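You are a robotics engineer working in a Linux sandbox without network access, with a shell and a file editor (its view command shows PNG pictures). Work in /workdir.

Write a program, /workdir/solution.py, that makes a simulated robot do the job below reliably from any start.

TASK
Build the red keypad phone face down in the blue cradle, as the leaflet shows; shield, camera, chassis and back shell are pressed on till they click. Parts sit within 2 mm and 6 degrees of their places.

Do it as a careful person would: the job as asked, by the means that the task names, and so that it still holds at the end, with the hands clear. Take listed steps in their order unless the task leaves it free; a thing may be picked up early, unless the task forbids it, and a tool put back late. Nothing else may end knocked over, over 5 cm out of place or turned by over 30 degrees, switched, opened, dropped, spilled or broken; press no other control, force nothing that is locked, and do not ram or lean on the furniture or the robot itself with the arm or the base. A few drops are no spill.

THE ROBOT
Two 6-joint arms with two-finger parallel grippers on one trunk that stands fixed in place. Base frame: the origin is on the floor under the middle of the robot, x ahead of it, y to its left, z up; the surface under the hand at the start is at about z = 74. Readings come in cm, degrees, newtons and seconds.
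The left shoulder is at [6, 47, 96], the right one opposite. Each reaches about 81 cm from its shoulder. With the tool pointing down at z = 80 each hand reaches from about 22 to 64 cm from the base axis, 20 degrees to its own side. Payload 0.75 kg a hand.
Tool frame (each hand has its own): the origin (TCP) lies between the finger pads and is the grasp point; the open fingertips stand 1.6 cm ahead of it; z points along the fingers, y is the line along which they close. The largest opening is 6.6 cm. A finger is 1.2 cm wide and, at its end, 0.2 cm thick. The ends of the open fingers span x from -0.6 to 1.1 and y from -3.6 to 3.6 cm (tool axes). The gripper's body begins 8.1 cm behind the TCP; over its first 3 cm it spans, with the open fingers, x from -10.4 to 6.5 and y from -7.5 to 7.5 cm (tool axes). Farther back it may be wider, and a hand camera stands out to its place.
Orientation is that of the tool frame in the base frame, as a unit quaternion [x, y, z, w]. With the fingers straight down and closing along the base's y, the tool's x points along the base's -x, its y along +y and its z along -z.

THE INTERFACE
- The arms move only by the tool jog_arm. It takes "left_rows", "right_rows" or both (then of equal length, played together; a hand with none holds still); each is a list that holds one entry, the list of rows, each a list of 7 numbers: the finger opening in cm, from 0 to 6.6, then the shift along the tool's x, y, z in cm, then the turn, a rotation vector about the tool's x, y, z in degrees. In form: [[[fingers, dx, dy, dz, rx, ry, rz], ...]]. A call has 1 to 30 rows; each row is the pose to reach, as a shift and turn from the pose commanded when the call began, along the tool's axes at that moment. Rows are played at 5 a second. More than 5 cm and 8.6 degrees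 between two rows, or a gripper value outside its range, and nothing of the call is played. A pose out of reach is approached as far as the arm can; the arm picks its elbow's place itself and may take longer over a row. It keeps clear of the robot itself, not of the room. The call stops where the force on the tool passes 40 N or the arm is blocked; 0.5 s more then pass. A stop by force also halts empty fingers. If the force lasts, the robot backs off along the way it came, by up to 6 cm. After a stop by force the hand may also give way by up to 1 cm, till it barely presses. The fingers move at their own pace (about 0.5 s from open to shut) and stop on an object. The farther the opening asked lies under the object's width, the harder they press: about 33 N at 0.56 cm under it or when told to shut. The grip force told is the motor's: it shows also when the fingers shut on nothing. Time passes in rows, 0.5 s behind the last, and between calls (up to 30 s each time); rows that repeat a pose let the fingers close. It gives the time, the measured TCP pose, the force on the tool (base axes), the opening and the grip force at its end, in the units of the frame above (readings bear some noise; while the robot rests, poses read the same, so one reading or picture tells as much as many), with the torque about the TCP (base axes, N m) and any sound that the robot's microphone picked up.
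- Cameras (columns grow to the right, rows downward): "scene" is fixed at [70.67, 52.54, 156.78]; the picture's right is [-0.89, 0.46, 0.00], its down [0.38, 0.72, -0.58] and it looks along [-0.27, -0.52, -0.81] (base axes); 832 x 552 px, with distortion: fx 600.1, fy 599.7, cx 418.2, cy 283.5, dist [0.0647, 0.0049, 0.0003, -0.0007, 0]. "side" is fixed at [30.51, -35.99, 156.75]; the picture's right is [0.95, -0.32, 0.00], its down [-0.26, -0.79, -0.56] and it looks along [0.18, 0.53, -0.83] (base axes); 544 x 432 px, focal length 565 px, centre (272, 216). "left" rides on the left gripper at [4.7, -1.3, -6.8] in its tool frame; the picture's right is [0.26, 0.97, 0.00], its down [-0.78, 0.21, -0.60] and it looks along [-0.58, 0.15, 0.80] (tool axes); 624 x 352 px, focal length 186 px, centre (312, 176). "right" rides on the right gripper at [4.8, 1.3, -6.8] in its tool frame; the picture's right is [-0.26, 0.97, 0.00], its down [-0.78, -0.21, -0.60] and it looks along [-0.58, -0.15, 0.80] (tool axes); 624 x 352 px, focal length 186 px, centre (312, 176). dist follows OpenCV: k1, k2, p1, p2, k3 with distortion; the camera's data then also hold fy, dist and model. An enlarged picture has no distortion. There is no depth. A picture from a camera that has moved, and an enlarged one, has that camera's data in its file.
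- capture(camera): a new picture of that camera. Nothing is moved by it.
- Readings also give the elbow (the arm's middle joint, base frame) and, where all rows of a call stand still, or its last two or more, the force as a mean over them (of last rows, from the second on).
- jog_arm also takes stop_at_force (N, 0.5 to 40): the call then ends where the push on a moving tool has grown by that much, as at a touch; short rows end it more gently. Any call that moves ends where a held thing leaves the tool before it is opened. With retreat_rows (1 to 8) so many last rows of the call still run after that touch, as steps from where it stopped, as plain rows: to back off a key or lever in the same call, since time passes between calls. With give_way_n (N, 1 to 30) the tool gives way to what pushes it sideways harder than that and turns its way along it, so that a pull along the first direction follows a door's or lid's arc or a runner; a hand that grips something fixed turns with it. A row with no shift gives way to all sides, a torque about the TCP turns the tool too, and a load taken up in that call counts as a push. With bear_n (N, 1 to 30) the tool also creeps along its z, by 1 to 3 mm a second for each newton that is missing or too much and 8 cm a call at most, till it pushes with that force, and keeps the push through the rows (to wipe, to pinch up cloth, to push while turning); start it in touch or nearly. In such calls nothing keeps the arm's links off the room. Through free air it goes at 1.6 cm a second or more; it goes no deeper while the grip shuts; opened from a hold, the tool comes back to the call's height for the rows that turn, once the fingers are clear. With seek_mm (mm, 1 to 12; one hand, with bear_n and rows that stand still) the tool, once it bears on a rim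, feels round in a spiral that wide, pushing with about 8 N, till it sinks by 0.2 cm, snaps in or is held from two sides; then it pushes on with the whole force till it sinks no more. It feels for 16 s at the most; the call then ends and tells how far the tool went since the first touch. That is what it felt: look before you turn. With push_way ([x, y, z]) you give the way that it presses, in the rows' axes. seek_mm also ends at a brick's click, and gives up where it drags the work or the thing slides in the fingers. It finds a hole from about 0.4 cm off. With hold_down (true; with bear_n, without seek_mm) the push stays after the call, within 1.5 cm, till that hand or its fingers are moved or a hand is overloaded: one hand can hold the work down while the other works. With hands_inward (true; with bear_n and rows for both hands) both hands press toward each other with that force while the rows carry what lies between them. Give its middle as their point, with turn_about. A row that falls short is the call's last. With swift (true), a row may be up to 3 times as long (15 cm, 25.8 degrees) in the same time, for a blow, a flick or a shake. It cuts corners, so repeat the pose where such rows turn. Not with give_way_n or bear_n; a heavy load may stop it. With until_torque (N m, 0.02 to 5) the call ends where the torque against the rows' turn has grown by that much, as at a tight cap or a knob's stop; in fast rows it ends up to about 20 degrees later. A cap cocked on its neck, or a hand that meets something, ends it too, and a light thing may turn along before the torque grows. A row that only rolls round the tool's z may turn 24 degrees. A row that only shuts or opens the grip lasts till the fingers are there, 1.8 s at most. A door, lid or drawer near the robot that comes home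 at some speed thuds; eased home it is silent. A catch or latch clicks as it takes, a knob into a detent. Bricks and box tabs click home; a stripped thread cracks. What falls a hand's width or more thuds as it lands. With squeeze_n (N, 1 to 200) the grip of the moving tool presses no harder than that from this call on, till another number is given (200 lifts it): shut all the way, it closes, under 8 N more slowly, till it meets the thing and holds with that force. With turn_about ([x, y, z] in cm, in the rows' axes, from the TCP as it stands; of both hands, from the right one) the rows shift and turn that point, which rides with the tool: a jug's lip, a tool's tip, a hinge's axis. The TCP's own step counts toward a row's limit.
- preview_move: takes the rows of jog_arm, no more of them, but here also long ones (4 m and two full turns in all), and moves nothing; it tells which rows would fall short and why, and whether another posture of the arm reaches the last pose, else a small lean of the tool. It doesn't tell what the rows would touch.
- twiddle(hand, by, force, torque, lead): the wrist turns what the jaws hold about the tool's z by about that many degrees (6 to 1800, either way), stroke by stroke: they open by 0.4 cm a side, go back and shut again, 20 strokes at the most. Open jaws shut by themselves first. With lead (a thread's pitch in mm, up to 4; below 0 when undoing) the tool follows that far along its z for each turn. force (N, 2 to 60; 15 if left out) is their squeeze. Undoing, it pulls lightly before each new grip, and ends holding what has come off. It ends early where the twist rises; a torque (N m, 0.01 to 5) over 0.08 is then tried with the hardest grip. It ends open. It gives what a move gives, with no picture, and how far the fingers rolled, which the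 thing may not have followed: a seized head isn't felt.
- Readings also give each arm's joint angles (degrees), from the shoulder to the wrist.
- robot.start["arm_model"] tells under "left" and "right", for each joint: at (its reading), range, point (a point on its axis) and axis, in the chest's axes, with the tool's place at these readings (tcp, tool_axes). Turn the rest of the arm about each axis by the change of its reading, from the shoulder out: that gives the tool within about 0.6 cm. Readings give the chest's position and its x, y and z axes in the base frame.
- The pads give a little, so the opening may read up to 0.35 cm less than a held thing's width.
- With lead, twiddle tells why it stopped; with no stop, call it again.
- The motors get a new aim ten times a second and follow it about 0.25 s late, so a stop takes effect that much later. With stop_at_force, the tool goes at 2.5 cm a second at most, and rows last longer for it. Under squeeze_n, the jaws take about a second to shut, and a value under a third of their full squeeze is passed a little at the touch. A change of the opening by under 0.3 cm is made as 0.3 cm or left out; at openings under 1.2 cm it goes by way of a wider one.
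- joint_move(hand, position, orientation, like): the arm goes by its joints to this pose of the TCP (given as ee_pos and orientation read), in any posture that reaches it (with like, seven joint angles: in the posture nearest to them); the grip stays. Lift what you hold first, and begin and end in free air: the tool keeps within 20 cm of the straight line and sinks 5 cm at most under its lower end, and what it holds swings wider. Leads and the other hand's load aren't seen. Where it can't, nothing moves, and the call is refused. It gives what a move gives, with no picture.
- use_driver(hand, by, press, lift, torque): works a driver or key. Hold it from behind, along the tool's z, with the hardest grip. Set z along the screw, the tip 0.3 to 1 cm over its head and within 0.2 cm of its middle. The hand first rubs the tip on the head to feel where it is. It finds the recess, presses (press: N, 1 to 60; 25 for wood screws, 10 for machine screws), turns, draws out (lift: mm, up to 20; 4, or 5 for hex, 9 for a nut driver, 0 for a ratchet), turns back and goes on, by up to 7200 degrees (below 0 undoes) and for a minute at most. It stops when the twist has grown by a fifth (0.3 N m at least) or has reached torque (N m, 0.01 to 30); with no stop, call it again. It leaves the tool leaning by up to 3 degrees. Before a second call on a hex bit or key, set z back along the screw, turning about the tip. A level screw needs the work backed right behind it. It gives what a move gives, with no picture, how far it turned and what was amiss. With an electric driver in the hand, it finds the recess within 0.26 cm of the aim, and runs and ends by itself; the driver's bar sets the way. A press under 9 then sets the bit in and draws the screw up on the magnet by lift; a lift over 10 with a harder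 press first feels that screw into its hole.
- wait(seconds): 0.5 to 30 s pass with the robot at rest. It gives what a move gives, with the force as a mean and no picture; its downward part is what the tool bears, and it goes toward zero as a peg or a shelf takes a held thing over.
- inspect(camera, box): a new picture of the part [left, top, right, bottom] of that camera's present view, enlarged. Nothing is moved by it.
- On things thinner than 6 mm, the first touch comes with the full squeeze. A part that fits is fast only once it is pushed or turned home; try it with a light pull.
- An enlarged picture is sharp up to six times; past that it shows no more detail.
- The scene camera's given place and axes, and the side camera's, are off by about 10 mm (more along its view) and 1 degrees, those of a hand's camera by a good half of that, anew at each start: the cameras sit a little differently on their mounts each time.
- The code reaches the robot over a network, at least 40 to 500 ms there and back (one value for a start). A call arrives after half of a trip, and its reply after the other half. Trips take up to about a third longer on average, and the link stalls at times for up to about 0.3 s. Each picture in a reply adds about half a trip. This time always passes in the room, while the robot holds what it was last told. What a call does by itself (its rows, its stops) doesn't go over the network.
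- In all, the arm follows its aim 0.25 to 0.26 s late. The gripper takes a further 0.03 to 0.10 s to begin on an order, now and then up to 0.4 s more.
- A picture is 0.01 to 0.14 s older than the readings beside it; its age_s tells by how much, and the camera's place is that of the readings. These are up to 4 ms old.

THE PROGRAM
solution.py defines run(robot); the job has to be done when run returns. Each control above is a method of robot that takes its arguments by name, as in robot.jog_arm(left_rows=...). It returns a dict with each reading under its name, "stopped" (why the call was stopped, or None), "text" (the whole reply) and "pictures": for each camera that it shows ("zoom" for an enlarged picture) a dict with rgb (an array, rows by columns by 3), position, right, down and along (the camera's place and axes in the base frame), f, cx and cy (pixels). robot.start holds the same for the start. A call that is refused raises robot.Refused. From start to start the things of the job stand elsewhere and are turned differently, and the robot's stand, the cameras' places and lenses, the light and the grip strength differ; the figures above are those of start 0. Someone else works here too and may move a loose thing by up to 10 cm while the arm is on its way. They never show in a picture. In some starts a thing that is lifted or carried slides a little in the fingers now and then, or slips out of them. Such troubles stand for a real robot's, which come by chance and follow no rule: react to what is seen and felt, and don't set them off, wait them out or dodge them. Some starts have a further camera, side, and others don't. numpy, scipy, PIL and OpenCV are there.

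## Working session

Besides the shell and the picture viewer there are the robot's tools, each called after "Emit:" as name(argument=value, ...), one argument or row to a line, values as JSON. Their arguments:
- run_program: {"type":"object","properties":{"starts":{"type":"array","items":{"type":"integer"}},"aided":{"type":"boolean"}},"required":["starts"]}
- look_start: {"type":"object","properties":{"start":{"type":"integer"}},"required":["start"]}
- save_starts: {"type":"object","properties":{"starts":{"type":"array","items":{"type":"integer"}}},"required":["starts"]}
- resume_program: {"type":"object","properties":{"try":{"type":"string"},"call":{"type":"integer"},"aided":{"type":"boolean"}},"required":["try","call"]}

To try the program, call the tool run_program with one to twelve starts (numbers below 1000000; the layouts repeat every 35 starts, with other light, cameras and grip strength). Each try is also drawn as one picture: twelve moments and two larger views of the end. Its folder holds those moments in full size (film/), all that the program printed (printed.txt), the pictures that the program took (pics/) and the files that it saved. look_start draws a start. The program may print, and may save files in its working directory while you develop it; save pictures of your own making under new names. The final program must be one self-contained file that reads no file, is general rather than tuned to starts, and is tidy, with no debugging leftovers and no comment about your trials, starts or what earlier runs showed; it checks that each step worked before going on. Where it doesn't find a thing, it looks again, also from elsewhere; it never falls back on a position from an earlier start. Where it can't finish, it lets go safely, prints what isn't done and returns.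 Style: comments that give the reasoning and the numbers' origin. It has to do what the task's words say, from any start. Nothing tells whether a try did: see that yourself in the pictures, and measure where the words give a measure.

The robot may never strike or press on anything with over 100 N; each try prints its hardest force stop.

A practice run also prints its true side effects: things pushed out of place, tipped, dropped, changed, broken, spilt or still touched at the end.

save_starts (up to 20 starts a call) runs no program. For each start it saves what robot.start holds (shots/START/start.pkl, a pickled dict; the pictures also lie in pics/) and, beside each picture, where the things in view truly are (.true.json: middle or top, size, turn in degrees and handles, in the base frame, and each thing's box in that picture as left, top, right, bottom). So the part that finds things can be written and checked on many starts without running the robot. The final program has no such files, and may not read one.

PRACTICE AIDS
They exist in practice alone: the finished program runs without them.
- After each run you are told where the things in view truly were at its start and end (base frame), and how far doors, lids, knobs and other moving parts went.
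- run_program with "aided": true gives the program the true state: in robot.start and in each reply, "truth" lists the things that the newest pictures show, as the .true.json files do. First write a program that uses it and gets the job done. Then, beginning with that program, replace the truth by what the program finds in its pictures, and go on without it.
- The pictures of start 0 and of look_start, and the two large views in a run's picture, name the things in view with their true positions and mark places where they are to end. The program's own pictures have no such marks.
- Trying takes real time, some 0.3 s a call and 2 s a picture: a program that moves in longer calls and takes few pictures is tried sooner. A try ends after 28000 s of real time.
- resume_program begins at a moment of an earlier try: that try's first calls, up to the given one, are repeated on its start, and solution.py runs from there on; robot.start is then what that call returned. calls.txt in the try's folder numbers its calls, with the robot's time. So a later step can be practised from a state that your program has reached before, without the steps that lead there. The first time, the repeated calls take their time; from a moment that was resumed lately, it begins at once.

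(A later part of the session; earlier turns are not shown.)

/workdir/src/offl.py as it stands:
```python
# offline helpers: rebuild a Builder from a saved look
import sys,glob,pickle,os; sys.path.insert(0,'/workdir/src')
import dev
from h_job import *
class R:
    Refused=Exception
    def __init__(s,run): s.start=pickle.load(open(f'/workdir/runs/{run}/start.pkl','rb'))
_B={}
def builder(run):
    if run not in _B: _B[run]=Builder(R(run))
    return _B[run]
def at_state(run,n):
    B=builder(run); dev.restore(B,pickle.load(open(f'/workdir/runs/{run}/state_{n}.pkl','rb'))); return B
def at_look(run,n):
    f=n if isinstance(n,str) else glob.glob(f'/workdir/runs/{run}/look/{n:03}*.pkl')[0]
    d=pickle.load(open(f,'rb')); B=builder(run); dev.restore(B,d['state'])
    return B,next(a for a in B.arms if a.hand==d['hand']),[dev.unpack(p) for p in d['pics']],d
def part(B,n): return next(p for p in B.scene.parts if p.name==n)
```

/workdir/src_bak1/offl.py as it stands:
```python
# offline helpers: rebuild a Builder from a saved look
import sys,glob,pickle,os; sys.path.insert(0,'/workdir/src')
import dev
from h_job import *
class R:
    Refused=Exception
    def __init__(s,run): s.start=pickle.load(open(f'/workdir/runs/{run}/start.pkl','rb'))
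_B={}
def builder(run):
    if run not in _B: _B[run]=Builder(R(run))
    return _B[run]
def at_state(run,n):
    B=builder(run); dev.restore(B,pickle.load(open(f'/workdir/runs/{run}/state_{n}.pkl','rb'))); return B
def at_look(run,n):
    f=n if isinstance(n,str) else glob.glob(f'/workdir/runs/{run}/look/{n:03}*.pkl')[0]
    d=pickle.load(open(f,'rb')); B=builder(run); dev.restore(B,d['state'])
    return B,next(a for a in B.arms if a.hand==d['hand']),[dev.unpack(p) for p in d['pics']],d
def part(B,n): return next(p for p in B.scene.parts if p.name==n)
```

```bash
cd /workdir && cat src/g_plan.py src/dev.py mk.py
```

```text
from f_scene import *

# ---------------------------------------------------------------- planning
# Each choice gets a cost: about 1 for a mild drawback, infinite where it can't be done.

DOWN = spin(1, 180)  # the tool pointing down and closing along y
SPARE = 0.36  # the least opening beyond a part's width: the gripper makes no change under 0.3 cm
TIP_CORNERS = np.array([[-0.19, 0, 1.6], [0.82, 0, 1.6]])
TURN = 40  # the cost of each quarter turn that a part lacks to be upright, as each takes one more handling


def above(T, height):
    return shift(0, 0, height) @ T


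def leaning(way, pitch):
    """The tool with its closing line level, turned to a heading and with its tips swung that way."""
    return spin(2, way) @ spin(1, -np.asarray(pitch)) @ DOWN


def grip_width(part, grasps):
    return np.ptp(grasps[..., :3, 1] @ (part.hull if part.small else part.body.corners).T, axis=-1)


def is_square(part, grasps):
    """Whether the fingers close on two opposite sides of the part."""
    line = np.abs(grasps[..., :3, 1])
    return (line[..., 2] < 0.12) & ((line[..., :2].min(-1) < 0.12) | (part.period == 0))


def grasps_for(part, at, rough=False):
    """Tool poses in the part's frame that pinch it as it lies at a pose, and how poor each hold is. A proper hold is
    square to two of its sides. A rough one closes in any level direction, to get the part out of a corner."""
    pad = lattice(np.arange(-0.4, 1, 0.06), [0], np.arange(0.03, 0.6, 0.06))
    pad = pad[(pad[:, 0] > -0.19 - 0.36 * pad[:, 2]) & (pad[:, 0] < 0.82 + 0.2 * pad[:, 2])] * [1, 1, -1] + [0, 0, 1.6]
    ways = spin(2, np.arange(0, 360, 90 if part.period and not rough else 20))
    grasps, costs = [np.zeros((0, 4, 4))], [np.zeros(0)]
    for way in pose(at[:3, :3].T) @ ways if rough else ways:
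        corners, up = carry(inverse(way), part.hull if rough else part.body.corners), (at @ way)[2, :3]
        if np.ptp(corners[:, 1]) > OPEN - 0.8 or abs(up[1]) > 0.65:
            continue
        # The flat stretch of the side that a finger meets, and its outline as seen along the closing line, with up up.
        side = corners if rough else corners[corners[:, 1] > corners[:, 1].max() - 0.05]
        level = spin(1, np.degrees(np.arctan2(up[0], up[2])))
        outline = carry(inverse(level), side)
        low, high = outline.min(0), outline.max(0)
        half = max((high[0] - low[0]) / 2 - 0.3, 0.15)
        deepest = high[2] - carry(inverse(level), corners)[:, 2].min()
        bites = [bite for bite in (0.17, 0.22, 0.28, 0.35, 0.45, 0.6, 0.8, 1.1) if bite < deepest + 0.05]
        pitch, bite, along = lattice(np.arange(-44, 53, 4), bites, np.linspace(-half, half, 2 * int(half / 0.9) + 3)).T
        tools = leaning(0, pitch)
        tools[:, 2, 3] = high[2] - bite - carry(tools, TIP_CORNERS)[..., 2].min(1)
        pads = carry(tools, pad)
        low_enough = pads[..., 2] < high[2]
        tools[:, 0, 3] = (low[0] + high[0]) / 2 + along - np.sum(pads[..., 0] * low_enough, 1) / low_enough.sum(1)
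        middle = (corners.min(0) + corners.max(0)) / 2
        tools = shift(0, middle[1], 0) @ level @ tools
        pads = carry(tools, pad)[..., ::2]
        touch = np.all((pads > side.min(0)[::2]) & (pads < side.max(0)[::2]), -1)
        area = touch.sum(1) * 0.06 ** 2
        lever = np.sum((pads[..., 0] - middle[0]) * touch, 1) / np.maximum(touch.sum(1), 1)
        aside = touch @ (pad[:, 0] - TIP[0]) / np.maximum(touch.sum(1), 1)
        cost = 1.5 * np.log(0.2 / np.clip(area, 1e-3, 0.2)) + (lever / min(4, part.size[0] / 1.5)) ** 2
        cost += np.minimum((aside / 0.17) ** 2, 3 + np.abs(aside) / 0.17) + (up[1] / 0.3) ** 2
        grasps.append((way @ tools)[area > 0.03])
        costs.append(cost[area > 0.03])
    return np.concatenate(grasps), np.concatenate(costs)


def some_of(costs, count):
    """Indices of a varied choice among the possible ones, cheap ones more often."""
    order = np.argsort(costs + 1.5 * DICE.gumbel(size=len(costs)))[:count]
    return order[np.isfinite(costs[order])]


class Planner:
    """Weighs the ways to handle one part among the things that lie around it."""

    def __init__(self, scene, part):
        self.scene, self.part = scene, part
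        things = scene.things(part)
        self.tight, self.roomy, self.wide = (Relief(things, margin) for margin in (0.05, 0.25, 1.2))
        self.bare, self.graze, self.sequels = Relief([scene.bench]), -0.03, {}

    def posture(self, arm, tools, least=1.2):
        """Cost of the arm's posture and of the camera's slant; the gripper's body must be clear."""
        room = np.minimum(arm.room(tools), arm.room(above(tools, 3)))
        slant = angle(tools[..., :3, :3] @ (TIP - arm.mount[:3, 3]), -UP)
        costs = np.where((room > least) & (tilt(tools) > 126), (np.maximum(10 - room, 0) / 6) ** 2
                         + (slant / 50) ** 2 + ((180 - tilt(tools)) / 60) ** 2, np.inf)
        able = np.isfinite(costs)
        if able.any():
            clear = -self.wide.depth(tools[able], BODY_POINTS)
            costs[able] += np.where(clear > 0.3, (np.maximum(1.8 - clear, 0) / 1.2) ** 2, np.inf)
        return costs

    def overlap(self, relief, tools, widths, spare=SPARE):
        """How much too low the fingers are for closing or opening at these poses."""
        depths, widths = np.zeros(len(tools)), np.round(widths, 1)
        for width in np.unique(widths):
            depths[widths == width] = relief.depth(tools[widths == width], finger_points(width, width + spare))
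        return depths

    def handling(self, arm, places, grasps, fall, least=1.2):
        """Cost of picking the part up at poses or, where it may be let fall by so many cm, of putting it down there."""
        tools = places @ grasps
        costs = self.posture(arm, tools, least)
        able = np.isfinite(costs)
        tools, widths = tools[able], np.broadcast_to(grip_width(self.part, grasps), able.shape)[able]
        low = self.overlap(self.tight, tools, widths)
        if fall:
            costs[able] += np.where(low < fall, (np.maximum(low + 0.03, 0) / (0.36 * fall)) ** 2, np.inf)
        else:
            cramped = self.overlap(self.roomy, tools, widths) > 0
            costs[able] += np.where(low < self.graze, cramped + (np.clip(low + 0.1, 0, 0.3) / 0.08) ** 2, np.inf)
        return costs

    def seating(self, arm, grasps, least=1.2):
        """For each grasp: the cost of setting the part in its place, and the best way to offer it.
        The fingers may stop on a pocket's wall, as long as the part has reached the wall's sloping rim by then."""
        offers, costs = self.part.offers()
        costs = costs[:, None] + self.handling(arm, self.part.goal() @ offers[:, None], grasps, 0.25, least)
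        return np.where(is_square(self.part, grasps), costs.min(0), np.inf), offers[costs.argmin(0)]

    def spots(self, count):
        """Free places on the mats and the empty stands where the part would lie flat and firmly."""
        part, tries = self.part, 1500
        places = shift(DICE.uniform(-9, 11, tries), DICE.uniform(7, 26, tries) * DICE.choice(SIDES, tries), 0)
        places = places @ spin(2, DICE.uniform(-180, 180, tries))
        places, margin, _ = map(np.concatenate, zip(*(self.bare.rest(part, some, 0.03) for some in np.split(places, 10))))
        places = places[(margin > 0.2 * part.size[:2].min()) & (np.abs(places[:, 2, 3] - (MAT + STAND) / 2) < 0.36)]
        if part.small:
            # A small part may topple as it is let go, so the ground must be level all round.
            around = self.bare.at(carry(places, np.c_[circle(0, 0, 1.2 + part.size[0]), np.zeros(20)]))
            places = places[np.ptp(around, axis=1) < 0.01]
        return places[(self.wide if part.small else self.roomy).depth(places, part.hull * 1.05) < 0.03][:count]

    def turnings(self, grasps):
        """For each of some leans of the hand and each grasp: how the part would be held over level ground,
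        the quarter turns that it would still lack to be upright once let go, and the cost."""
        part, pitches = self.part, np.arange(-44, 53, 2)[:, None]
        attitudes = leaning(0, pitches) @ pose(np.swapaxes(grasps[:, :3, :3], 1, 2))
        up, slope = attitudes[..., 2, :3], tilt(attitudes)
        # It stays on its side while its middle is over that side; 7 degrees are kept in hand for the jolt.
        across = np.ptp(unit(up * [1, 1, 0] + [1e-6, 0, 0]) @ part.hull.T, axis=-1)
        reach = np.degrees(np.arctan(np.ptp(part.solids[0].corners[:, 2]) / across))
        lacking = sum(0.5 + 0.5 * np.tanh((slope + 7 - limit) / 6) for limit in (90 - reach, 90 + reach))
        askew = np.abs(slope - 90 * np.round(lacking))
        tips = np.einsum("pgi,gki->pgk", up, carry(grasps, TIP_CORNERS)).min(-1)
        fall = np.maximum((up @ part.hull.T).min(-1) - tips, 0)
        costs = TURN * lacking + (askew * max(1.5, part.size[0]) / 30) ** 2 + (fall / 0.3) ** 2 + ((pitches - 4) / 37) ** 6
        return attitudes, np.round(lacking), costs

    def grounded(self, attitudes):
        """The part in these attitudes, with its middle over the origin and its lowest point on the ground."""
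        middles, lowest = carry(attitudes, self.part.middle), carry(attitudes, self.part.hull)[..., 2].min(-1)
        return shift(-middles[..., 0], -middles[..., 1], -lowest) @ attitudes

    def onward(self, arms, places):
        """The least cost of the next handling, if the part rests at these poses with one and the same face up."""
        face = tuple(np.round(places[0, 2, :3], 1) + 0)
        if face not in self.sequels:
            grasps, holds = grasps_for(self.part, places[0])
            if face[2] < 0.9 and len(grasps):
                holds = holds + self.turnings(grasps)[2].min(0)
            self.sequels[face] = []
            for arm in arms:
                few = some_of(holds, 6000 // len(self.part.offers()[0]))
                costs = holds[few] + (self.seating(arm, grasps[few])[0] if face[2] > 0.9 else 0)
                chosen = some_of(costs, 60)
                self.sequels[face].append((arm, grasps[few][chosen], costs[chosen]))
        costs = [np.min(costs + self.handling(arm, places[:, None], grasps, 0), 1, initial=np.inf)
                 for arm, grasps, costs in self.sequels[face]]
        return np.minimum(np.min(costs, 0), TURN * (1.75 - face[2]))

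    def detour(self, arms, choices):
        """The best way to lay the part down for a fresh hold, for a part that is askew or out of one arm's reach.
        choices holds (arm, grasps, costs); the answer is (cost, arm, grasp, place)."""
        options = [(arm, grasps, costs, *self.turnings(grasps)) for arm, grasps, costs in choices]
        best = (np.inf, None, None, None)
        for attempt in range(6):
            spots = self.spots(80)
            for arm, grasps, costs, attitudes, lacking, turning in options * (len(spots) > 0):
                # Later rounds also try cheaper turns, which may be the only ones that the arm can make.
                lean, hold = np.unravel_index(some_of((costs + turning).ravel() / 3 ** (attempt // 2), 70), turning.shape)
                held = attitudes[lean, hold]
                places = spots[:, None] @ self.grounded(spin(2, -heading(held)) @ held)
                totals = costs[hold] + turning[lean, hold] + self.handling(arm, places, grasps[hold], 0.7)
                chosen, totals = totals.argmin(1), totals.min(1)
                places, turns = places[np.arange(len(spots)), chosen], lacking[lean, hold][chosen, None]
                # The face that will come to lie on top, and the pose once the part has tipped there.
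                faces = np.where(turns == 1, unit(places[:, 2, :3] * [1, 1, 0]), (1 - turns) * UP)
                normals = np.einsum("nij,nj->ni", places[:, :3, :3], faces)
                tipped = pose(turn(unit(np.cross(normals, UP)) * angle(normals, UP)[:, None]) @ places[:, :3, :3])
                rests = pose(place=spots[:, :3, 3]) @ self.grounded(tipped)
                hopeful = totals < min(best[0], totals.min() + 12)
                for face in np.unique(np.round(faces[hopeful], 1), axis=0):
                    alike = np.flatnonzero(hopeful & (length(faces - face) < 0.1))
                    sums = totals[alike] + self.onward(arms, rests[alike])
                    if sums.min() < best[0]:
                        k = alike[sums.argmin()]
                        best = (sums.min(), arm, grasps[hold[chosen[k]]], places[k])
            if attempt and best[0] < min((costs + turning).min() for _, _, costs, _, _, turning in options) + 20:
                break
        return best

    def first_hold(self, arms, shunned, bearable):
        """The arm and the grasp with which to pick the part up. shunned holds tool poses that have failed;
        a direct way to the part's place is taken if its cost is bearable. For a part that lies hemmed in,
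        rough holds are tried as well, and at last those where a finger grazes something."""
        part, best = self.part, (np.inf, None, None)
        for rough, self.graze in ((False, -0.03), (True, -0.03), (False, 0.3), (True, 0.3)):
            grasps, holds = grasps_for(part, part.pose, rough)
            for tool in shunned:
                off = difference(part.pose @ grasps, tool)
                holds = holds + 4 * np.exp(-length(off[:, :3]) - length(off[:, 3:]) / 20)
            choices = []
            for arm in arms:
                costs = holds + 10 * rough + self.handling(arm, part.pose, grasps, 0)
                chosen = some_of(costs, 6000 // len(part.offers()[0]))
                if len(chosen):
                    totals = costs[chosen] + self.seating(arm, grasps[chosen])[0] + 99 * rough
                    best = min(best, (totals.min(), arm, grasps[chosen][totals.argmin()]), key=lambda entry: entry[0])
                    able = some_of(costs, 3000)
                    choices.append((arm, grasps[able], costs[able]))
            if best[0] > bearable and choices:
                best = min(best, self.detour(arms, choices)[:3], key=lambda entry: entry[0])
            if np.isfinite(best[0]) and (rough or min(costs.min() for _, _, costs in choices or [(0, 0, np.zeros(1))]) < 14):
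                break
        if not np.isfinite(best[0]):
            raise Trouble(f"no hand can take hold of the {part.name} where it lies")
        return best[1:]

    def push(self, arms, point):
        """The arm and the tool pose for pressing on a point with the lowest edge of the shut fingertips."""
        way, pitch = lattice(np.arange(0, 360, 10), np.arange(-40, 41, 4)).T
        edges = TIP_CORNERS.mean(0) + np.clip(pitch / 8, -1, 1)[:, None] * np.diff(TIP_CORNERS, axis=0) / 2
        tools = pose(place=point) @ leaning(way, pitch) @ pose(place=-edges)
        cramped = self.roomy.depth(tools, finger_points(0)) > -0.1
        costs = np.array([self.posture(arm, tools) + (pitch / 20) ** 2 + 5 * cramped for arm in arms])
        which, best = np.unravel_index(costs.argmin(), costs.shape)
        if not np.isfinite(costs[which, best]):
            raise Trouble(f"no hand can press on the {self.part.name}")
        return arms[which], tools[best], edges[best]

    def viewpoint(self, arm, point, distance, whim):
        """A tool pose from which a point shows clear of the fingers, nearly from above; and its cost."""
        aim = carry(arm.mount, distance * unit([0, -0.35, 1]))
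        tools = pose(place=point) @ leaning(*lattice(np.arange(0, 360, 15), np.arange(-40, 41, 10)).T) @ pose(place=-aim)
        slant = angle(tools[:, :3, :3] @ (aim - arm.mount[:3, 3]), -UP)
        clear = self.wide.depth(tools, np.vstack([BODY_POINTS, finger_points(OPEN)[::5]])) < -3
        costs = ((slant - 18) / 15) ** 2 + length(arm.joints_for(tools) - arm.joints) / 100 + whim * DICE.random(len(tools))
        costs = np.where(clear & (arm.room(tools) > 5), costs, np.inf)
        return costs.min(), tools[costs.argmin()]
# dev wrapper: logging, overlays, snapshots, resume
import os
os.environ['OPENBLAS_NUM_THREADS']='1'; os.environ['OMP_NUM_THREADS']='1'
import sys,time,pickle,traceback,functools,json,glob,re
import h_job,f_scene,d_arm,g_plan
from h_job import *
cv2.setNumThreads(1)
np.set_printoptions(precision=2,suppress=True,linewidth=220)
NAMES={'front housing':'housing','display module':'display','rubber keypad':'keypad','earpiece capsule':'earpiece','blue microphone':'microphone','green main board':'board','processor shield':'shield','camera module':'camera','brass buzzer motor':'buzzer','grey chassis':'chassis','round loudspeaker':'loudspeaker','white torch lamp':'lamp','yellow battery':'battery','red back shell':'shell'}
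class G: f=None; calls=0; t=0; n=0; B=None; depth=0; truth={}; stops=[]
def log(*a):
    if G.f: print(f'[{G.calls} {G.t:.0f}]'+' '*G.depth,*a,file=G.f,flush=True)
def fmt(T): return f'({T[0,3]:.2f} {T[1,3]:.2f} {T[2,3]:.2f} h{heading(T):.1f} t{tilt(T):.1f})'
class Proxy:
    def __init__(s,r): s._r=r; s.start=r.start; s.Refused=r.Refused
    def __getattr__(s,n):
        f=getattr(s._r,n)
        def g(**k):
            r=f(**k); G.calls+=1; G.t=r.get('t',G.t)
            if r.get('stopped'): log('STOPPED',r['stopped']); G.stops.append(G.calls)
            extra=[l for l in r['text'].split('\n') if not re.match(r'(t:|left_|right_|chest|left joints|right joints|truth)',l)] if n not in('capture','inspect') else []
            extra=[l for l in extra if not l.startswith('stop')]
            if extra: log('TEXT',' | '.join(extra)[:400])
            for t in r.get('truth') or []:
                if isinstance(t,dict) and t.get('name') in NAMES: G.truth[NAMES[t['name']]]=t
            return r
        return g
def state(B):
    return dict(parts=[(p.pose,p.grip,p.spread,p.known) for p in B.scene.parts],active=B.active and B.active.hand,
        fitted=[p.name for p in B.fitted],
        arms=[{**{k:v for k,v in vars(a).items() if k not in('robot','fingers','held','reply','whole')},'held':a.held and a.held.name} for a in B.arms])
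def restore(B,st):
    P={p.name:p for p in B.scene.parts}
    for p,s in zip(B.scene.parts,st['parts']): p.pose,p.grip,p.spread,p.known=s
    for a,s in zip(B.arms,st['arms']): vars(a).update({k:v for k,v in s.items() if k!='band'}); a.held=P.get(s['held'])
    B.active=next((a for a in B.arms if a.hand==st['active']),None); B.fitted={P[n] for n in st['fitted']}
def overlay(S,arm,pic,tool):
    tool=tool@inverse(arm.tool)@arm.tool_at(pic.joints); things=S.things()+arm.riders(tool)
    E=Edges(pic,tool@arm.mount,things,range(len(things)),spacing=5); im=(255*(pic.rgb[...,::-1]/255.)**0.7).astype(np.uint8).copy()
    if len(E.thing):
        off,m=E.search(3); w=weigh(off,m,np.zeros(len(m)),1.2)[1]
        for p,x in zip(E.pixel,w): cv2.circle(im,tuple(int(16*v) for v in p),12,(0,255,0) if x>.5 else (255,0,255),-1,cv2.LINE_AA,4)
    return im
def pack(p):
    return dict(png=cv2.imencode('.jpg',p.rgb,[cv2.IMWRITE_JPEG_QUALITY,98,cv2.IMWRITE_JPEG_SAMPLING_FACTOR,cv2.IMWRITE_JPEG_SAMPLING_FACTOR_444])[1],f=p.f,centre=p.centre,read_pose=p.read_pose,joints=p.joints)
def unpack(d):
    T=d['read_pose']; p=Picture(dict(rgb=cv2.imdecode(d['png'],1),f=d['f'],cx=d['centre'][0]+.5,cy=d['centre'][1]+.5,right=T[:3,0],down=T[:3,1],along=T[:3,2],position=T[:3,3]),d['f']<200); p.joints=d['joints']; return p
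def wrap(cls,name,before=None,after=None,indent=True):
    f=getattr(cls,name)
    @functools.wraps(f)
    def g(*a,**k):
        c=before(*a,**k) if before else None; G.depth+=indent
        try: r=f(*a,**k)
        finally: G.depth-=indent
        if after: after(c,r,*a,**k)
        return r
    setattr(cls,name,g)
def install():
    def fit_b(S,arm,pics,tool,doubt,*a): return state(G.B),arm.held and arm.held.grip
    def fit_a(c,r,S,arm,pics,tool,doubt,*a):
        if sys._getframe(2).f_code.co_name=='refind' and S.shares.get(sys._getframe(2).f_locals['part'],0)<sys._getframe(2).f_locals['share']+0.08: return
        G.n+=1; near=[p for p in S.parts if p in S.shares and length(p.centre()-r[:3,3])<7]
        log(f'fit#{G.n} {arm.hand[0]} agr{S.agreement:.2f} inn',difference(r,arm.tool),' '.join(f'{p.name[:5]}{S.shares[p]:.2f}' for p in near),*(('grip',difference(arm.held.grip,c[1])) if arm.held else ()))
        im=np.hstack([overlay(S,arm,p,r) for p in pics]); arm.riders(r)
        cv2.imwrite(f'look/{G.n:03}.jpg',cv2.putText(im,str(G.n),(4,16),0,.55,(0,255,255)),[cv2.IMWRITE_JPEG_QUALITY,88])
        pickle.dump(dict(state=c[0],hand=arm.hand,pics=[pack(p) for p in pics],tool=tool,doubt=doubt,out=r),open(f'look/{G.n:03}.pkl','wb'))
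    wrap(Scene,'fit',fit_b,fit_a)
    def rest_a(c,r,bd,part,spot,relief):
        log('resting',part.name,spot,' '.join(f'{v:.2f}{fmt(T)}' for v,T,_ in r[:3]))
        G.n+=1; pickle.dump(dict(state=state(G.B),hand=G.B.active.hand,pics=[pack(bd.picture)],part=part.name,spot=spot),open(f'look/{G.n:03}r.pkl','wb'))
    wrap(Backdrop,'resting',None,rest_a)
    wrap(Scene,'find',None,lambda c,r,S,arm,p,w,*a: log('find',p.name,r,fmt(p.pose)))
    wrap(Scene,'refind',lambda S,a,p,*x: p.pose,lambda c,r,S,a,p,*x: log('refind',p.name,difference(p.pose,c)) if c is not p.pose else None)
    wrap(Scene,'settle',lambda S,a,p,*x: (p.pose,S.shares.get(p,0)),lambda c,r,S,a,p,*x: log('settle',p.name,'was',difference(c[0],p.twin(p.goal(),c[0])),f'{c[1]:.2f}','kept' if c[0] is p.pose else f'now {S.shares.get(p,0):.2f}'))
    wrap(h_job,'calibrate_mount',None,lambda c,r,arm: log('mount',round(r,2),difference(arm.mount,arm.read_mount)))
    wrap(Builder,'hunt',lambda B,p: log('hunt',p.name))
    def pick_b(B,arm,p,g):
        pickle.dump(state(B),open(f'state_{G.calls}.pkl','wb')); t=p.pose@g; log('PICK',p.name,fmt(p.pose),arm.hand,f'lean{180-tilt(t):.0f} camlow{t[2,0]<0} room{float(arm.room(t)):.1f} tip',carry(g,TIP),f'z{carry(g,TIP_CORNERS)[:,2].min():.2f} w{grip_width(p,g):.2f}')
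    wrap(Builder,'pick',pick_b,lambda c,r,B,arm,p,g: log('picked',r,'gap',arm.gap,*(('vs plan',difference(inverse(p.grip),g)) if arm.held else ())))
    def put_a(c,r,B,arm,p,place,precise): log('put done',r,p.known,fmt(p.pose),'off',difference(p.pose,p.twin(place(),p.pose)))
    wrap(Builder,'put',lambda B,arm,p,place,precise: log('PUT',p.name,fmt(place()),precise,f'room{float(arm.room(place()@inverse(p.grip))):.1f}'),put_a)
    wrap(Builder,'press',lambda B,p: (pickle.dump(state(B),open(f'state_{G.calls}.pkl','wb')),log('PRESS',p.name)),lambda c,r,B,p: log('pressed',[a.snaps for a in B.arms],'off',difference(p.pose,p.twin(p.goal(),p.pose))))
    wrap(Arm,'edge',lambda a,pt,goal,*x,**k: goal-carry(a.tool,pt),lambda c,r,a,pt,goal,*x,**k: log('edge want',c,'miss',carry(a.tool,pt)-goal,'F',a.reply[a.hand+'_ft_force']))
    wrap(Arm,'straight',None,lambda c,r,a,T,*x,**k: log('straight miss',difference(a.tool,T),'band',a.band_offset))
    wrap(Arm,'grip',lambda a,*x,**k: carry(a.tool,TIP),lambda c,r,a,o,*x,**k: log('grip',round(float(o),2),'gap',a.gap,'force',a.reply[a.hand+'_grasp_force'],'moved',carry(a.tool,TIP)-c))
    def jog_a(c,r,a,cmds,**k):
        if sys._getframe(2).f_code.co_name=='bear_down': log('bear tip',carry(a.tool,TIP),'F',a.reply[a.hand+'_ft_force'])
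        pickle.dump(dict(call=G.calls,hand=a.hand,t=G.t,before=c[0],cmd0=a.linkage.backward(c[1]),band=c[2],cmds=a.linkage.backward(cmds),after=a.joints,ok=r,opt=k,why=sys._getframe(2).f_code.co_name,F=a.reply[a.hand+'_ft_force'],held=a.held and a.held.name),G.moves); G.moves.flush()
    G.moves=open('moves.pkl','wb'); wrap(Arm,'jog',lambda a,*x,**k:(a.joints,a.command,a.band_offset.copy()),jog_a,False)
    def part_b(B,p):
        log('=====',p.name); pickle.dump(state(B),open(f'state_{G.calls}.pkl','wb'))
    wrap(Builder,'fit',part_b)
def main(robot,script,resume=None):
    os.makedirs('look',exist_ok=True); G.f=open('log.txt','w'); install(); t0=time.time()
    P=Proxy(robot)
    if resume: P.start=pickle.load(open(os.path.dirname(resume)+'/start.pkl','rb'))
    pickle.dump(dict(P.start),open('start.pkl','wb'))
    B=G.B=Builder(P)
    if resume:
        restore(B,pickle.load(open(resume,'rb'))); G.calls=int(re.findall(r'state_(\d+)',resume)[0])
    try: script(B)
    except Exception: print(''.join(traceback.format_exc().splitlines(True)[-5:])[-500:]); log(traceback.format_exc())
    pickle.dump(state(B),open(f'state_{G.calls}.pkl','wb'))
    print(f'calls {G.calls} t {G.t:.0f} real {time.time()-t0:.0f} cpu {time.process_time():.0f} stops {G.stops} fitted {len(B.fitted)}')
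def layout_truth(s):
    T={}
    for f in glob.glob(f'/workdir/shots/{s%35}/pics/*.true.json'):
        for t in json.load(open(f))['things']:
            if t['name'] in NAMES: T[NAMES[t['name']]]=t
    h=T['housing']['centre']; o=np.array([min((46.5,51.5),key=lambda v:abs(v+6.5-h[0])),min((12,7,2,-3),key=lambda v:abs(v+10-h[1])),74])
    return T,o
def compare(B):
    T,o=layout_truth(int(re.findall(r'start(\d+)',os.getcwd())[0])); bad=[]
    for p in B.scene.parts:
        if p.name not in T: continue
        t=T[p.name]; d=p.centre()-(np.array(t['centre'])-o); dy=wrapped(heading(p.pose)-t['yaw']-90,p.period) if p.period else 0
        line=f"{p.name} {p.known} d{d} yaw{dy:.0f} tilt{tilt(p.pose):.0f}/{t['tilt']}"; log(line)
        if not p.known or length(d)>.2 or abs(tilt(p.pose)-t['tilt'])>4 or abs(dy)>3: bad.append(line)
    print('survey:',bad or 'ok')
# usage: mk.py FIRST LAST [state.pkl]  -> dev stub that fits parts FIRST..LAST-1
import sys,os
a,b=sys.argv[1:3]; r=os.path.abspath(sys.argv[3]) if len(sys.argv)>3 else None
open('/workdir/solution.py','w').write(f'''import sys; sys.path.insert(0,'/workdir/src')
import dev
def script(B):
    if {r is None}:
        B.survey(); dev.compare(B)
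    for p in B.scene.parts[{a}:{b}]: B.fit(p)
def run(robot): dev.main(robot,script,{r!r})
''')
```

```bash
cd /workdir && cat src/c_vision.py src/b_models.py
```

```text
from a_geometry import *
from b_models import *

# ------------------------------------------------------------------ vision


def tones(rgb):
    """Log colours as (brightness, two tints). Exposure and colour cast only add a constant to them,
    and shade changes mainly the first; the tints, which are steadier, count 2.5 times."""
    mix = np.array([[1 / 3, 1 / 3, 1 / 3], [1.25, 0, -1.25], [-0.72, 1.44, -0.72]], np.float32)
    return np.log(np.asarray(rgb, np.float32) + 12) @ mix.T


PAINT_NAMES = list(PAINTS)
PAINT_TONES = tones([PAINTS[name][0] for name in PAINT_NAMES])
PAINT_SLACK = np.array([PAINTS[name][1] for name in PAINT_NAMES])


def shaded(paints, upward):
    """Expected tones of painted faces: the light comes from above, so walls look about 0.65 as bright."""
    expected = PAINT_TONES[paints]
    expected[..., 0] += 0.42 * (np.clip(upward, -0.5, 1) - 1)
    return expected


class Picture:
    def __init__(self, shot, whole=True):
        self.rgb, self.whole = shot["rgb"], whole
        self.f, self.centre = shot["f"], np.array([shot["cx"], shot["cy"]]) - 0.5
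        self.size = np.array(self.rgb.shape[1::-1])
        axes = Rotation.from_matrix(np.c_[shot["right"], shot["down"], shot["along"]]).as_matrix()
        self.read_pose = pose(axes, shot["position"])
        self.soft = cv2.GaussianBlur(self.rgb.astype(np.float32), (0, 0), 0.7)

    def pixels(self, points):
        """Where points, given in the camera's frame, show."""
        return self.centre + self.f * points[..., :2] / np.maximum(points[..., 2:], 1e-3)

    def rays(self, pixels):
        return np.c_[(pixels - self.centre) / self.f, np.ones(len(pixels))]

    def inside(self, pixels, border=0):
        return np.all((pixels >= border) & (pixels <= self.size - 1 - border), -1)

    def colours(self, pixels):
        pixels = pixels.astype(np.float32)
        if not pixels.size:
            return np.zeros(pixels.shape[:-1] + (3,), np.float32)
        return cv2.remap(self.soft, pixels[..., 0], pixels[..., 1], cv2.INTER_LINEAR, borderMode=cv2.BORDER_REPLICATE)


class Hits:
    """What rays from the camera meet first: depth, thing, solid, paint and the face's normal."""

    def __init__(self, things, camera, rays):
        n = len(rays)
        self.depth, self.normal = np.full(n, np.inf), np.tile(UP, (n, 1))
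        self.thing, self.solid = np.full(n, -1), np.full(n, -1)
        self.paint = np.full(n, PAINT_NAMES.index("table"))
        directions = unit(rays)
        for k, thing in enumerate(things):
            view = inverse(thing.pose) @ camera
            eye, R = view[:3, 3], view[:3, :3]
            middles = (thing.middles - eye) @ R
            # A ray can only hit a solid whose bounding sphere it meets.
            near = (directions @ middles.T) ** 2 >= np.sum(middles ** 2, 1) - thing.radii ** 2
            for j in np.flatnonzero(near.any(0)):
                solid, which = thing.solids[j], np.flatnonzero(near[:, j])
                depth, face = solid.pierce(eye, rays[which] @ R.T)
                first = depth < self.depth[which]
                which = which[first]
                self.depth[which], self.thing[which], self.solid[which] = depth[first], k, j
                self.paint[which] = PAINT_NAMES.index(solid.paint)
                self.normal[which] = solid.normals[face[first]] @ thing.pose[:3, :3].T
        self.tones = shaded(self.paint, self.normal[:, 2])


class Edges:
    """Points on the edges that a picture should show, each with the colour step expected across it."""

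    def __init__(self, picture, camera, things, used, spacing=6.0, most=500):
        self.picture = picture
        found = [self._spread(things[k], k, camera, spacing, most) for k in used]
        self.thing, self.edge, self.solid, self.along, self.point, self.way = map(np.concatenate, zip(*found))
        self.project(camera, things)
        n = len(self.thing)
        sides = np.vstack([self.pixel + side * self.across for side in (-1.3, 1.3, -3.0, 3.0)])
        hits = Hits(things, camera, picture.rays(sides))
        depth, tone = hits.depth.reshape(4, n), hits.tones.reshape(4, n, 3)
        own = ((hits.thing.reshape(4, n) == self.thing) & (hits.solid.reshape(4, n) == self.solid))[:2]
        margin = 0.05 + 6 * self.seen[:, 2] / picture.f
        in_view = own.any(0) & (depth[:2].min(0) > self.seen[:, 2] - margin)
        self.step = tone[1] - tone[0]
        self.slack = PAINT_SLACK[hits.paint].reshape(4, n)[:2].max(0)
        # Next to another edge the step is smeared: there it counts less.
        crowded = length(tone[2] - tone[0]) + length(tone[3] - tone[1])
        trust = np.array([things[k].solids[j].trust for k, j in zip(self.thing, self.solid)])
        self.weight = trust * np.clip(length(self.step), 0, 1) * np.where(crowded > 0.5 * length(self.step), 0.3, 1)
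        self.keep(in_view & (length(self.step) > 0.2) & (trust > 0))

    def _spread(self, thing, k, camera, spacing, most):
        picture, view = self.picture, inverse(camera) @ thing.pose
        ends = carry(view, thing.ends)
        facing = np.einsum("efi,ei->ef", thing.edge_normals @ view[:3, :3].T, ends[:, 0]) < 0
        shown = np.where(thing.smooth, facing[:, 0] != facing[:, 1], facing.any(1))
        # Cut each edge to the picture's four borders.
        lo, hi = (4 - picture.centre) / picture.f, (picture.size - 5 - picture.centre) / picture.f
        inward = ends @ np.array([[1, 0, -lo[0]], [-1, 0, hi[0]], [0, 1, -lo[1]], [0, -1, hi[1]]]).T
        a, b = inward[:, 0], inward[:, 1]
        cut = a / np.where(a == b, 1e-9, a - b)
        first, last = np.where(a < 0, cut, 0).max(1), np.where(b < 0, cut, 1).min(1)
        shown &= (first < last) & ~((a < 0) & (b < 0)).any(1)
        span = ends[:, 1] - ends[:, 0]
        pixels = length(picture.pixels(ends[:, 0] + last[:, None] * span)
                        - picture.pixels(ends[:, 0] + first[:, None] * span)) * shown
        total = np.cumsum(pixels)
        # Small things get closer points, so that their short edges have some.
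        spacing = max(min(spacing, max(total[-1] / 120, 2.0)), total[-1] / most)
        marks = np.arange(spacing / 2, total[-1], spacing)
        edge = np.searchsorted(total, marks)
        along = last[edge] - (last - first)[edge] * (total[edge] - marks) / pixels[edge]
        way = thing.ends[edge, 1] - thing.ends[edge, 0]
        return np.full(len(edge), k), edge, thing.edge_solid[edge], along, \
            thing.ends[edge, 0] + along[:, None] * way, unit(way)

    def keep(self, which):
        for name, value in vars(self).items():
            if isinstance(value, np.ndarray):
                setattr(self, name, value[which])

    def project(self, camera, things):
        poses = np.array([thing.pose for thing in things])[self.thing]
        self.world = np.einsum("nij,nj->ni", poses[:, :3, :3], self.point) + poses[:, :3, 3]
        self.seen = carry(inverse(camera), self.world)
        self.pixel = self.picture.pixels(self.seen)
        way = np.einsum("nij,nj->ni", poses[:, :3, :3], self.way) @ camera[:3, :3]
        tangent = unit(self.picture.pixels(self.seen + 0.01 * way) - self.pixel)
        self.across = np.c_[tangent[:, 1], -tangent[:, 0]]
        # Pixels that the edge moves across itself for 1 cm of the point's motion along each scene axis.
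        depth = self.seen[:, 2:]
        gain = np.c_[self.across, -np.sum(self.across * self.seen[:, :2], 1, keepdims=True) / depth]
        self.gain = (gain * self.picture.f / depth) @ camera[:3, :3].T

    def leverage(self, about):
        """Pixels across for a nudge (cm and degrees) of the points about a place."""
        return np.c_[self.gain, np.cross(self.world - about, self.gain) * np.pi / 180]

    def likeness(self, step):
        """1 where a colour step is the expected one, 0 where it is absent or another one."""
        expected = np.broadcast_to(self.step[:, None], step.shape).copy()
        slack = self.slack[:, None]
        expected[..., 0] = np.clip(step[..., 0], expected[..., 0] - slack, expected[..., 0] + slack)
        power = np.maximum(np.sum(expected ** 2, -1), 0.04)
        share = np.sum(step * expected, -1) / power
        aside = np.sum((step - share[..., None] * expected) ** 2, -1) / power
        return np.clip(1.8 * share, 0, 1) * np.clip(2.6 - share, 0.15, 1) * np.exp(-3 * aside)

    def search(self, reach):
        """Candidates for each edge within reach pixels: their offsets and how well they match."""
        offsets = np.arange(-reach - 2, reach + 3)
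        line = self.pixel[:, None] + offsets[:, None] * self.across[:, None]
        tangent = np.c_[-self.across[:, 1], self.across[:, 0]][:, None]
        colour = sum(self.picture.colours(line + t * tangent) for t in (-1.2, 0, 1.2)) / 3
        tone = tones(colour)
        match = self.likeness(tone[:, 4:] - tone[:, :-4])
        slope = length(colour[:, 2:] - colour[:, :-2])
        before, here, after = slope[:, :-2], slope[:, 1:-1], slope[:, 2:]
        peak = (here >= before) & (here > after) & self.picture.inside(line[:, 2:-2], 2)
        fine = np.clip((after - before) / (2 * np.maximum(2 * here - before - after, 1e-3)), -0.5, 0.5)
        match = match * peak * np.clip(here / 8, 0, 1)
        best = np.argsort(-match, 1)[:, :4]
        return np.take_along_axis(offsets[2:-2] + fine, best, 1), np.take_along_axis(match, best, 1)
from a_geometry import *

# ------------------------------------------------------------------ models
# Sizes are in cm, measured in enlarged hand-camera pictures from several sides. Each part's origin is under
# its middle, with x toward the phone's top. The scene's origin is on the table under the cradle's middle.

# Colour of a level face in the usual light, and how far its brightness may stray (metal mirrors the room).
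PAINTS = {
    "table": ((151, 152, 147), 0.35), "mat": ((128, 150, 165), 0.3), "blue": ((52, 81, 140), 0.3),
    "red": ((137, 47, 42), 0.3), "green": ((48, 85, 55), 0.3), "grey": ((75, 77, 79), 0.3),
    "black": ((33, 33, 33), 0.45), "chip": ((38, 39, 39), 0.4), "key": ((59, 60, 60), 0.4),
    "finger": ((38, 38, 38), 0.5), "white": ((203, 200, 190), 0.3), "label": ((187, 185, 180), 0.3),
    "yellow": ((187, 156, 32), 0.3), "gold": ((168, 123, 45), 0.35), "orange": ((163, 119, 16), 0.4),
    "brass": ((142, 106, 39), 0.6), "steel": ((135, 134, 127), 0.7), "guide": ((108, 110, 108), 0.6),
    "glass": ((69, 84, 94), 0.4), "scarlet": ((157, 44, 38), 0.3), "leaf": ((41, 115, 55), 0.3),
    "azure": ((47, 89, 164), 0.35), "hole": ((50, 58, 65), 0.8), "lens": ((33, 33, 37), 0.7)}
SIDES = (1, -1)
MAT, STAND, FILM = 0.4, 1.1, 0.003
# The low blocks on the mats that the parts are laid out on: x, y, length, width.
STANDS = {"housing": (6.5, 10.0, 12.6, 4.2), "display": (-6.0, 26.8, 5.2, 2.8), "keypad": (-6.0, 10.0, 4.4, 3.2),
          "earpiece": (-6.0, 20.75, 1.1, 0.7), "microphone": (-6.0, -18.45, 0.9, 0.7), "board": (6.5, -10.0, 11.6, 3.5),
          "shield": (-6.0, -13.35, 2.0, 1.4), "camera": (4.55, -26.25, 1.4, 0.7), "buzzer": (-6.0, -8.25, 1.4, 0.7),
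          "chassis": (6.5, 19.0, 12.6, 4.2), "loudspeaker": (4.5, 26.8, 2.2, 0.8), "lamp": (-6.0, 16.05, 1.4, 0.7),
          "battery": (-6.0, -24.2, 5.6, 2.4), "shell": (6.5, -19.0, 12.6, 4.2)}


def block(x, y, long, wide, bottom, top, paint, corner=0, **more):
    return prism(oblong(x, y, long, wide, corner), bottom, top, paint, **more)


def disc(x, y, across, bottom, top, paint, **more):
    return prism(circle(x, y, across), bottom, top, paint, **more)


def patch(x, y, long, wide, height, paint, **more):
    return marking(oblong(x, y, long, wide), height, paint, **more)


def spot(x, y, across, height, paint, **more):
    return marking(circle(x, y, across), height, paint, **more)


def frame(outer, inner, bottom, top, paint, **more):
    """A wall between two outlines, as convex pieces."""
    return [prism(np.array([outer[k - 1], outer[k], inner[k], inner[k - 1]]), bottom, top, paint, **more)
            for k in range(len(outer))]


def fence(x, y, long, wide, bottom, top, paint, thick=0.16):
    return frame(oblong(x, y, long + 2 * thick, wide + 2 * thick), oblong(x, y, long, wide), bottom, top, paint, trust=0.3)


def ring(x, y, across, bottom, top, paint):
    return frame(circle(x, y, across + 0.32), circle(x, y, across), bottom, top, paint, trust=0.3)


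def bench():
    top = 1.39
    solids = [block(0, 0, 16.364, 8.750, 0, top, "blue", 0.572),
              marking(np.array([[8.079, 0], [7.130, 0.921], [7.128, -0.915]]), top, "white")]
    for a in SIDES:
        solids += [block(a * 6.515, 0, 0.491, 3.203, top, top + 0.362, "guide", trust=0.1),
                   block(1.983, a * 18.215, 23.562, 23.569, 0, MAT, "mat", 0.796),
                   disc(-1.295, a * 7.402, 0.568, MAT, MAT + 0.065, "steel"),
                   disc(12.838, a * 29.041, 0.567, MAT, MAT + 0.067, "steel")]
        for b in SIDES:
            solids += [block(a * 4.613, b * 3.025, 1.211, 0.456, top, top + 0.357, "guide", trust=0.1),
                       disc(a * 7.427, b * 3.601, 0.561, top, top + 0.094, "steel")]
    return solids + [block(*stand, MAT, STAND, "mat", trust=0.15) for stand in STANDS.values()]


def housing():
    floor = 0.134
    return [*frame(oblong(0, 0, 12.4, 5.4, 0.687), oblong(0, 0, 12.0, 5.0, 0.5), 0, 0.347, "red"),
            *frame(oblong(0, 0, 12.0, 5.0), oblong(-2.901, 0, 3.796, 3.998), 0, floor, "red"),
            patch(2.002, 0, 4.473, 3.484, floor, "glass", trust=0.3),
            *fence(2.008, 0, 5.1, 4.1, floor, floor + 0.2, "red"),
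            *fence(5.282, 0, 1.0, 1.9, floor, floor + 0.2, "red"),
            *fence(-5.570, 0, 0.8, 1.3, floor, floor + 0.2, "red"),
            *[patch(5.304, 0.201 * k, 0.403, 0.101, floor, "key") for k in range(-2, 3)],
            spot(-5.592, 0, 0.1, floor, "key"),
            *[solid for x, y in ((5.398, 1.915), (-5.401, 1.824)) for solid in (
                disc(x, y, 0.596, floor, 0.594, "red", trust=0.3),
                prism(circle(x, y, 0.34), 0.6, 1.0, "red", circle(x, y, 0.15), trust=0.1))],
            *[block(a * 4.850, b * 2.448, 0.6, 0.16, floor, 0.586, "red", trust=0.1) for a in SIDES for b in SIDES],
            *[block(a * 5.949, -1.300, 0.16, 0.5, floor, 0.597, "red", trust=0.1) for a in SIDES]]


def display():
    top = 0.407
    return [block(0, 0, 5.0, 4.0, 0, top, "steel"), patch(-1.85, 0, 1.3, 2.202, top, "orange"),
            patch(0.997, 0, 1.205, 2.605, top, "label", trust=0.3)]


def keypad():
    top, dots = 0.556, {(2, 1): "scarlet", (2, -1): "leaf"}
    return [block(0, 0, 4.2, 4.4, 0.173, top, "white"), block(0, 0, 3.7, 3.9, 0, 0.15, "key", trust=0),
            *[spot(0.753 * i, 1.302 * j, 0.398, top, dots.get((i, j), "key")) for i in range(-2, 3) for j in (-1, 0, 1)]]


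def earpiece():
    top = 0.4
    return [block(0, 0, 0.9, 1.8, 0, top, "black"), patch(0, 0, 0.617, 0.914, top, "steel"),
            *[patch(0, a * 0.682, 0.618, 0.178, top, "gold") for a in SIDES]]


def microphone():
    top = 0.39
    return [block(0, 0, 0.7, 1.2, 0, top, "azure"), spot(0, 0, 0.436, top, "gold")]


def board():
    top = 0.091
    holes = ((5.425, 1.915), (-5.405, 1.811))
    return [block(0, 0, 11.4, 4.7, 0, top, "green"),
            *[solid for x, y in holes for solid in (spot(x, y, 0.600, top, "gold"), spot(x, y, 0.38, top + FILM, "hole", trust=0))],
            *fence(4.826, 0.0, 1.273, 1.280, top, top + 0.178, "black"),
            *ring(-4.705, -1.298, 1.275, top, top + 0.170, "black"),
            prism(oblong(-2.789, 0, 1.472, 2.276), top, top + 0.238, "chip", oblong(-2.833, 0, 1.355, 2.125)),
            block(0.707, 0, 2.627, 1.817, top, top + 0.352, "steel", trust=0.5),
            block(-5.435, 0, 0.545, 0.749, top, top + 0.301, "steel", trust=0.3),
            block(3.215, -0.894, 0.390, 1.193, top, top + 0.312, "black", trust=0.3),
            *[patch(3.159, -0.897 + 0.351 * k, 0.336, 0.225, top + 0.341, "gold", trust=0.5) for k in (-1, 0, 1)]]


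def shield():
    top = 0.363
    return [block(0, 0, 1.8, 2.6, 0, top, "steel"),
            *[spot(a * 0.501, 0.601 * k, 0.104, top, "black") for a in SIDES for k in (-1.5, -0.5, 0.5, 1.5)]]


def camera():
    body, top = 0.539, 0.975
    return [block(0, 0, 1.2, 1.2, 0, body, "black"), disc(0, 0, 0.807, body, top - 0.1, "black"),
            disc(0, 0, 0.681, top - 0.1, top, "black", trust=0.3), spot(0, 0, 0.668, top, "steel", trust=0.5),
            spot(0, 0, 0.492, top + FILM, "lens", trust=0.5)]


def buzzer():
    top = 0.324
    return [disc(0, 0, 1.19, 0, top, "brass"), spot(0, 0, 0.827, top, "chip")]


def chassis():
    top = 0.924
    return [block(0, 0, 12.4, 5.4, 0, top, "grey", 0.689), patch(4.809, 0, 1.494, 1.496, top, "hole", trust=0.3),
            patch(0.208, 0, 3.612, 3.010, top, "label"),
            *[patch(2.965, -0.853 + 0.351 * k, 0.315, 0.213, top, "gold") for k in (-1, 0, 1)],
            *fence(0.408, 0, 5.5, 3.7, top, top + 0.127, "grey"),
            *ring(4.704, 1.612, 1.3, top, top + 0.181, "grey"), *ring(-4.293, 0, 2.1, top, top + 0.172, "grey"),
            *[block(x, a * 2.45, 0.6, 0.15, top, top + 0.2, "grey", trust=0.1) for x in (3.42, -4.02) for a in SIDES]]


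def loudspeaker():
    top = 0.488
    return [disc(0, 0, 2.0, 0, top, "black"), spot(0, 0, 1.251, top, "steel")]


def lamp():
    top = 0.534
    return [disc(0, 0, 1.2, 0, top, "white"), spot(0, 0, 0.476, top, "yellow")]


def battery():
    top = 0.524
    return [block(0, 0, 5.4, 3.6, 0, top, "yellow"), patch(2.452, 0, 0.396, 3.510, top, "chip"),
            patch(-1.983, 0, 0.802, 2.757, top, "label"),
            *[patch(2.517, -0.845 + 0.353 * k, 0.363, 0.226, top + FILM, "gold", trust=0.5) for k in (-1, 0, 1)]]


def shell():
    top = 0.750
    return [block(0, 0, 12.4, 5.4, 0, top, "red", 0.700), spot(4.732, 1.615, 0.741, top, "label"),
            spot(4.827, 0, 1.119, top, "steel"), spot(4.818, 0, 0.841, top + FILM, "chip"),
            *[patch(-4.300 + 0.302 * k, 0, 0.100, wide, top, "key") for k, wide in zip(range(-2, 3), (1.0, 1.6, 1.8, 1.6, 1.0))]]


def finger(side=1):
    """The finger on that side of the tool's y axis, in the tool's frame, with the jaws shut."""
    def section(z):
        back = 1.587 - z
        far, near = -0.187 - 0.361 * back, 0.821 + 0.199 * back
        inner, outer = -0.005 + 0.100 * back, 0.165 + 0.439 * back
        return np.array([[far, side * inner, z], [near, side * inner, z], [near, side * outer, z], [far, side * outer, z]])
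    return [Solid(section(-2.5), section(1.602), "finger"), Solid(section(-6.0), section(-2.5), "finger", trust=0)]
```

```bash
cd /workdir && cat runs/02[4-9]*/log.txt | grep -a -E "STOPPED|TEXT" | sed -E 's/^\[[0-9 ]+\] *//' | sed -E 's/[0-9]+(\.[0-9]+)?/N/g' | cut -c1-330 | sort | uniq -c | sort -rn | head -30; ls runs | tail -20; cat src/simplan.py; cat lg.sh
```

```text
    345 TEXT stops so far: N, the hardest at N N
     21 TEXT left hand out of reach, approached as far as the arm can: row N (row N: joint N at its end (N is at the shoulder); short by N cm and N degrees)
     11 TEXT heard: snap
      4 TEXT stopped in row N (left hand): the held thing left the tool; the commanded pose is now the measured one
      4 TEXT left hand out of reach, approached as far as the arm can: row N (row N: the arm would meet the robot's body; short by N cm and N degrees)
      4 TEXT heard: snap | stops so far: N, the hardest at N N
      4 STOPPED stopped in row N (left hand): the held thing left the tool; the commanded pose is now the measured one
      1 TEXT stops so far: N, the hardest at N N | stopped in row N (left hand): the force on the tool passed its limit at N N (the readings are from after the stop); the commanded pose is now the measured one
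      1 STOPPED stopped in row N (left hand): the force on the tool passed its limit at N N (the readings are from after the stop); the commanded pose is now the measured one
016_start0
017_start0
018_start0
019_start0
020_start0
021_start0
022_start0
022_start9
023_start9
024_start9
025_start9
026_start10
026_start11
026_start2
026_start23
026_start35
026_start4
027_start11
028_start11
029_start11
# kinematic test of the planner: parts dropped along their way, handled till seated
from offl import *
import json,time
def setup(s):
    class R: start=pickle.load(open(f'/workdir/shots/{s}/start.pkl','rb'))
    T,o=dev.layout_truth(s); S=Scene(); arms=[Arm(R,h) for h in ('left','right')]
    for a in arms: a.base=shift(*o); a.errors[6:12]=DICE.normal(0,3,6)
    for p in S.parts:
        p.known=True
        if p.name in T: t=T[p.name]; p.pose=shift(*(np.r_[t['centre'][:2],t['foot_top_z'][0]]-o))@spin(2,t['yaw']+90)
    return S,arms,o
def settle(p,T,rel):
    T=rel.rest(p,T[None],.03)[0][0]
    for k in range(60):
        a=min(6,20/p.size[0])*(1 if k<35 else .25); st=DICE.normal(0,1,(60,6))*[.015,.015,0,a,a,a/5]; st[0]=0
        C=rel.rest(p,nudged(T,st,carry(T,p.middle)),.03)[0]; T=C[np.argmin(carry(C,p.middle)[:,2]+.3*length(st[:,:2]))]
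    return T
def kind(T):
    t=tilt(T); return 'up' if t<4 else 'down' if t>176 else 'side' if abs(t-90)<4 else f'lean{t:.0f}'
def desc(P,arm,T,g):
    t=T@g; return f"{arm.hand[0]}{180-tilt(t):.0f}/{float(arm.room(t)):.0f}"
def handle(S,arms,p,most=7):
    txt=''; rel=Relief(S.things(p))
    for n in range(most):
        P=Planner(S,p)
        try: arm,g=P.first_hold(arms,[],9+4*n)
        except Trouble as e: return None,txt+' NOHOLD'
        c,seat=P.seating(arm,g[None]); txt+=' '+desc(P,arm,p.pose,g)
        if c[0]<12+4*n: return n+1,txt+f' seat{c[0]:.0f}'
        c,_,_,pl=P.detour(arms,[(arm,g[None],np.zeros(1))])
        if pl is None: return None,txt+' NOPUT'
        p.pose=settle(p,pl,rel); txt+=f'>{kind(p.pose)}({p.pose[0,3]:.0f},{p.pose[1,3]:.0f})'
    return None,txt+' LONG'
if __name__=='__main__':
    mode,seed,N=sys.argv[1],int(sys.argv[2]),int(sys.argv[3]); rng=np.random.default_rng(seed); stats=[]; t0=time.time()
    for it in range(N):
        s=int(rng.integers(35)); S,arms,o=setup(s); k=int(rng.integers(14))
        if mode=='small': k=int(rng.choice([3,4,6,7,8,10,11]))
        if mode=='big': k=int(rng.choice([0,1,2,5,9,12,13]))
        for q in S.parts[:k]: q.pose=q.goal()
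        p=S.parts[k]; a=rng.random(); xy=(1-a)*p.pose[:2,3]+a*p.goal()[:2,3]+rng.normal(0,.8,2)
        if mode!='plain':
            att=spin(0,rng.choice([0,90,180],p=[.3,.35,.35]))@spin(2,90*rng.integers(4)) if p.size[0]<3 else np.eye(4)
            yaw=rng.uniform(0,360) if p.size[0]<3 else heading(p.pose)+rng.normal(0,15)
            p.pose=settle(p,shift(*xy,0)@spin(2,yaw)@att@shift(*-p.middle),Relief(S.things(p)))
        start=p.pose; c=p.centre(); n,txt=handle(S,arms,p); stats.append(n)
        if n is None or n>(4 if mode=='small' else 2): print(it,s,o[:2],p.name,kind(start),c.round(1),f'h{heading(start):.0f}',txt,flush=True)
        if n is None: pickle.dump((s,k,start,[a.errors for a in arms]),open(f'/tmp/fail_{mode}{seed}_{it}.pkl','wb'))
    print({n:stats.count(n) for n in set(stats)},f'{time.time()-t0:.0f}s')
#!/bin/bash
# lg.sh RUN [from-pattern] : short log
f=$(ls -d /workdir/runs/$1)/log.txt
if [ -n "$2" ]; then sed -n "/===== $2/,\$p" $f; else sed -n "/===== housing/,\$p" $f; fi | grep -v -E "edge want|straight miss|fit#|grip [0-9]|resting|bear tip" | cut -c1-${3:-170}
```

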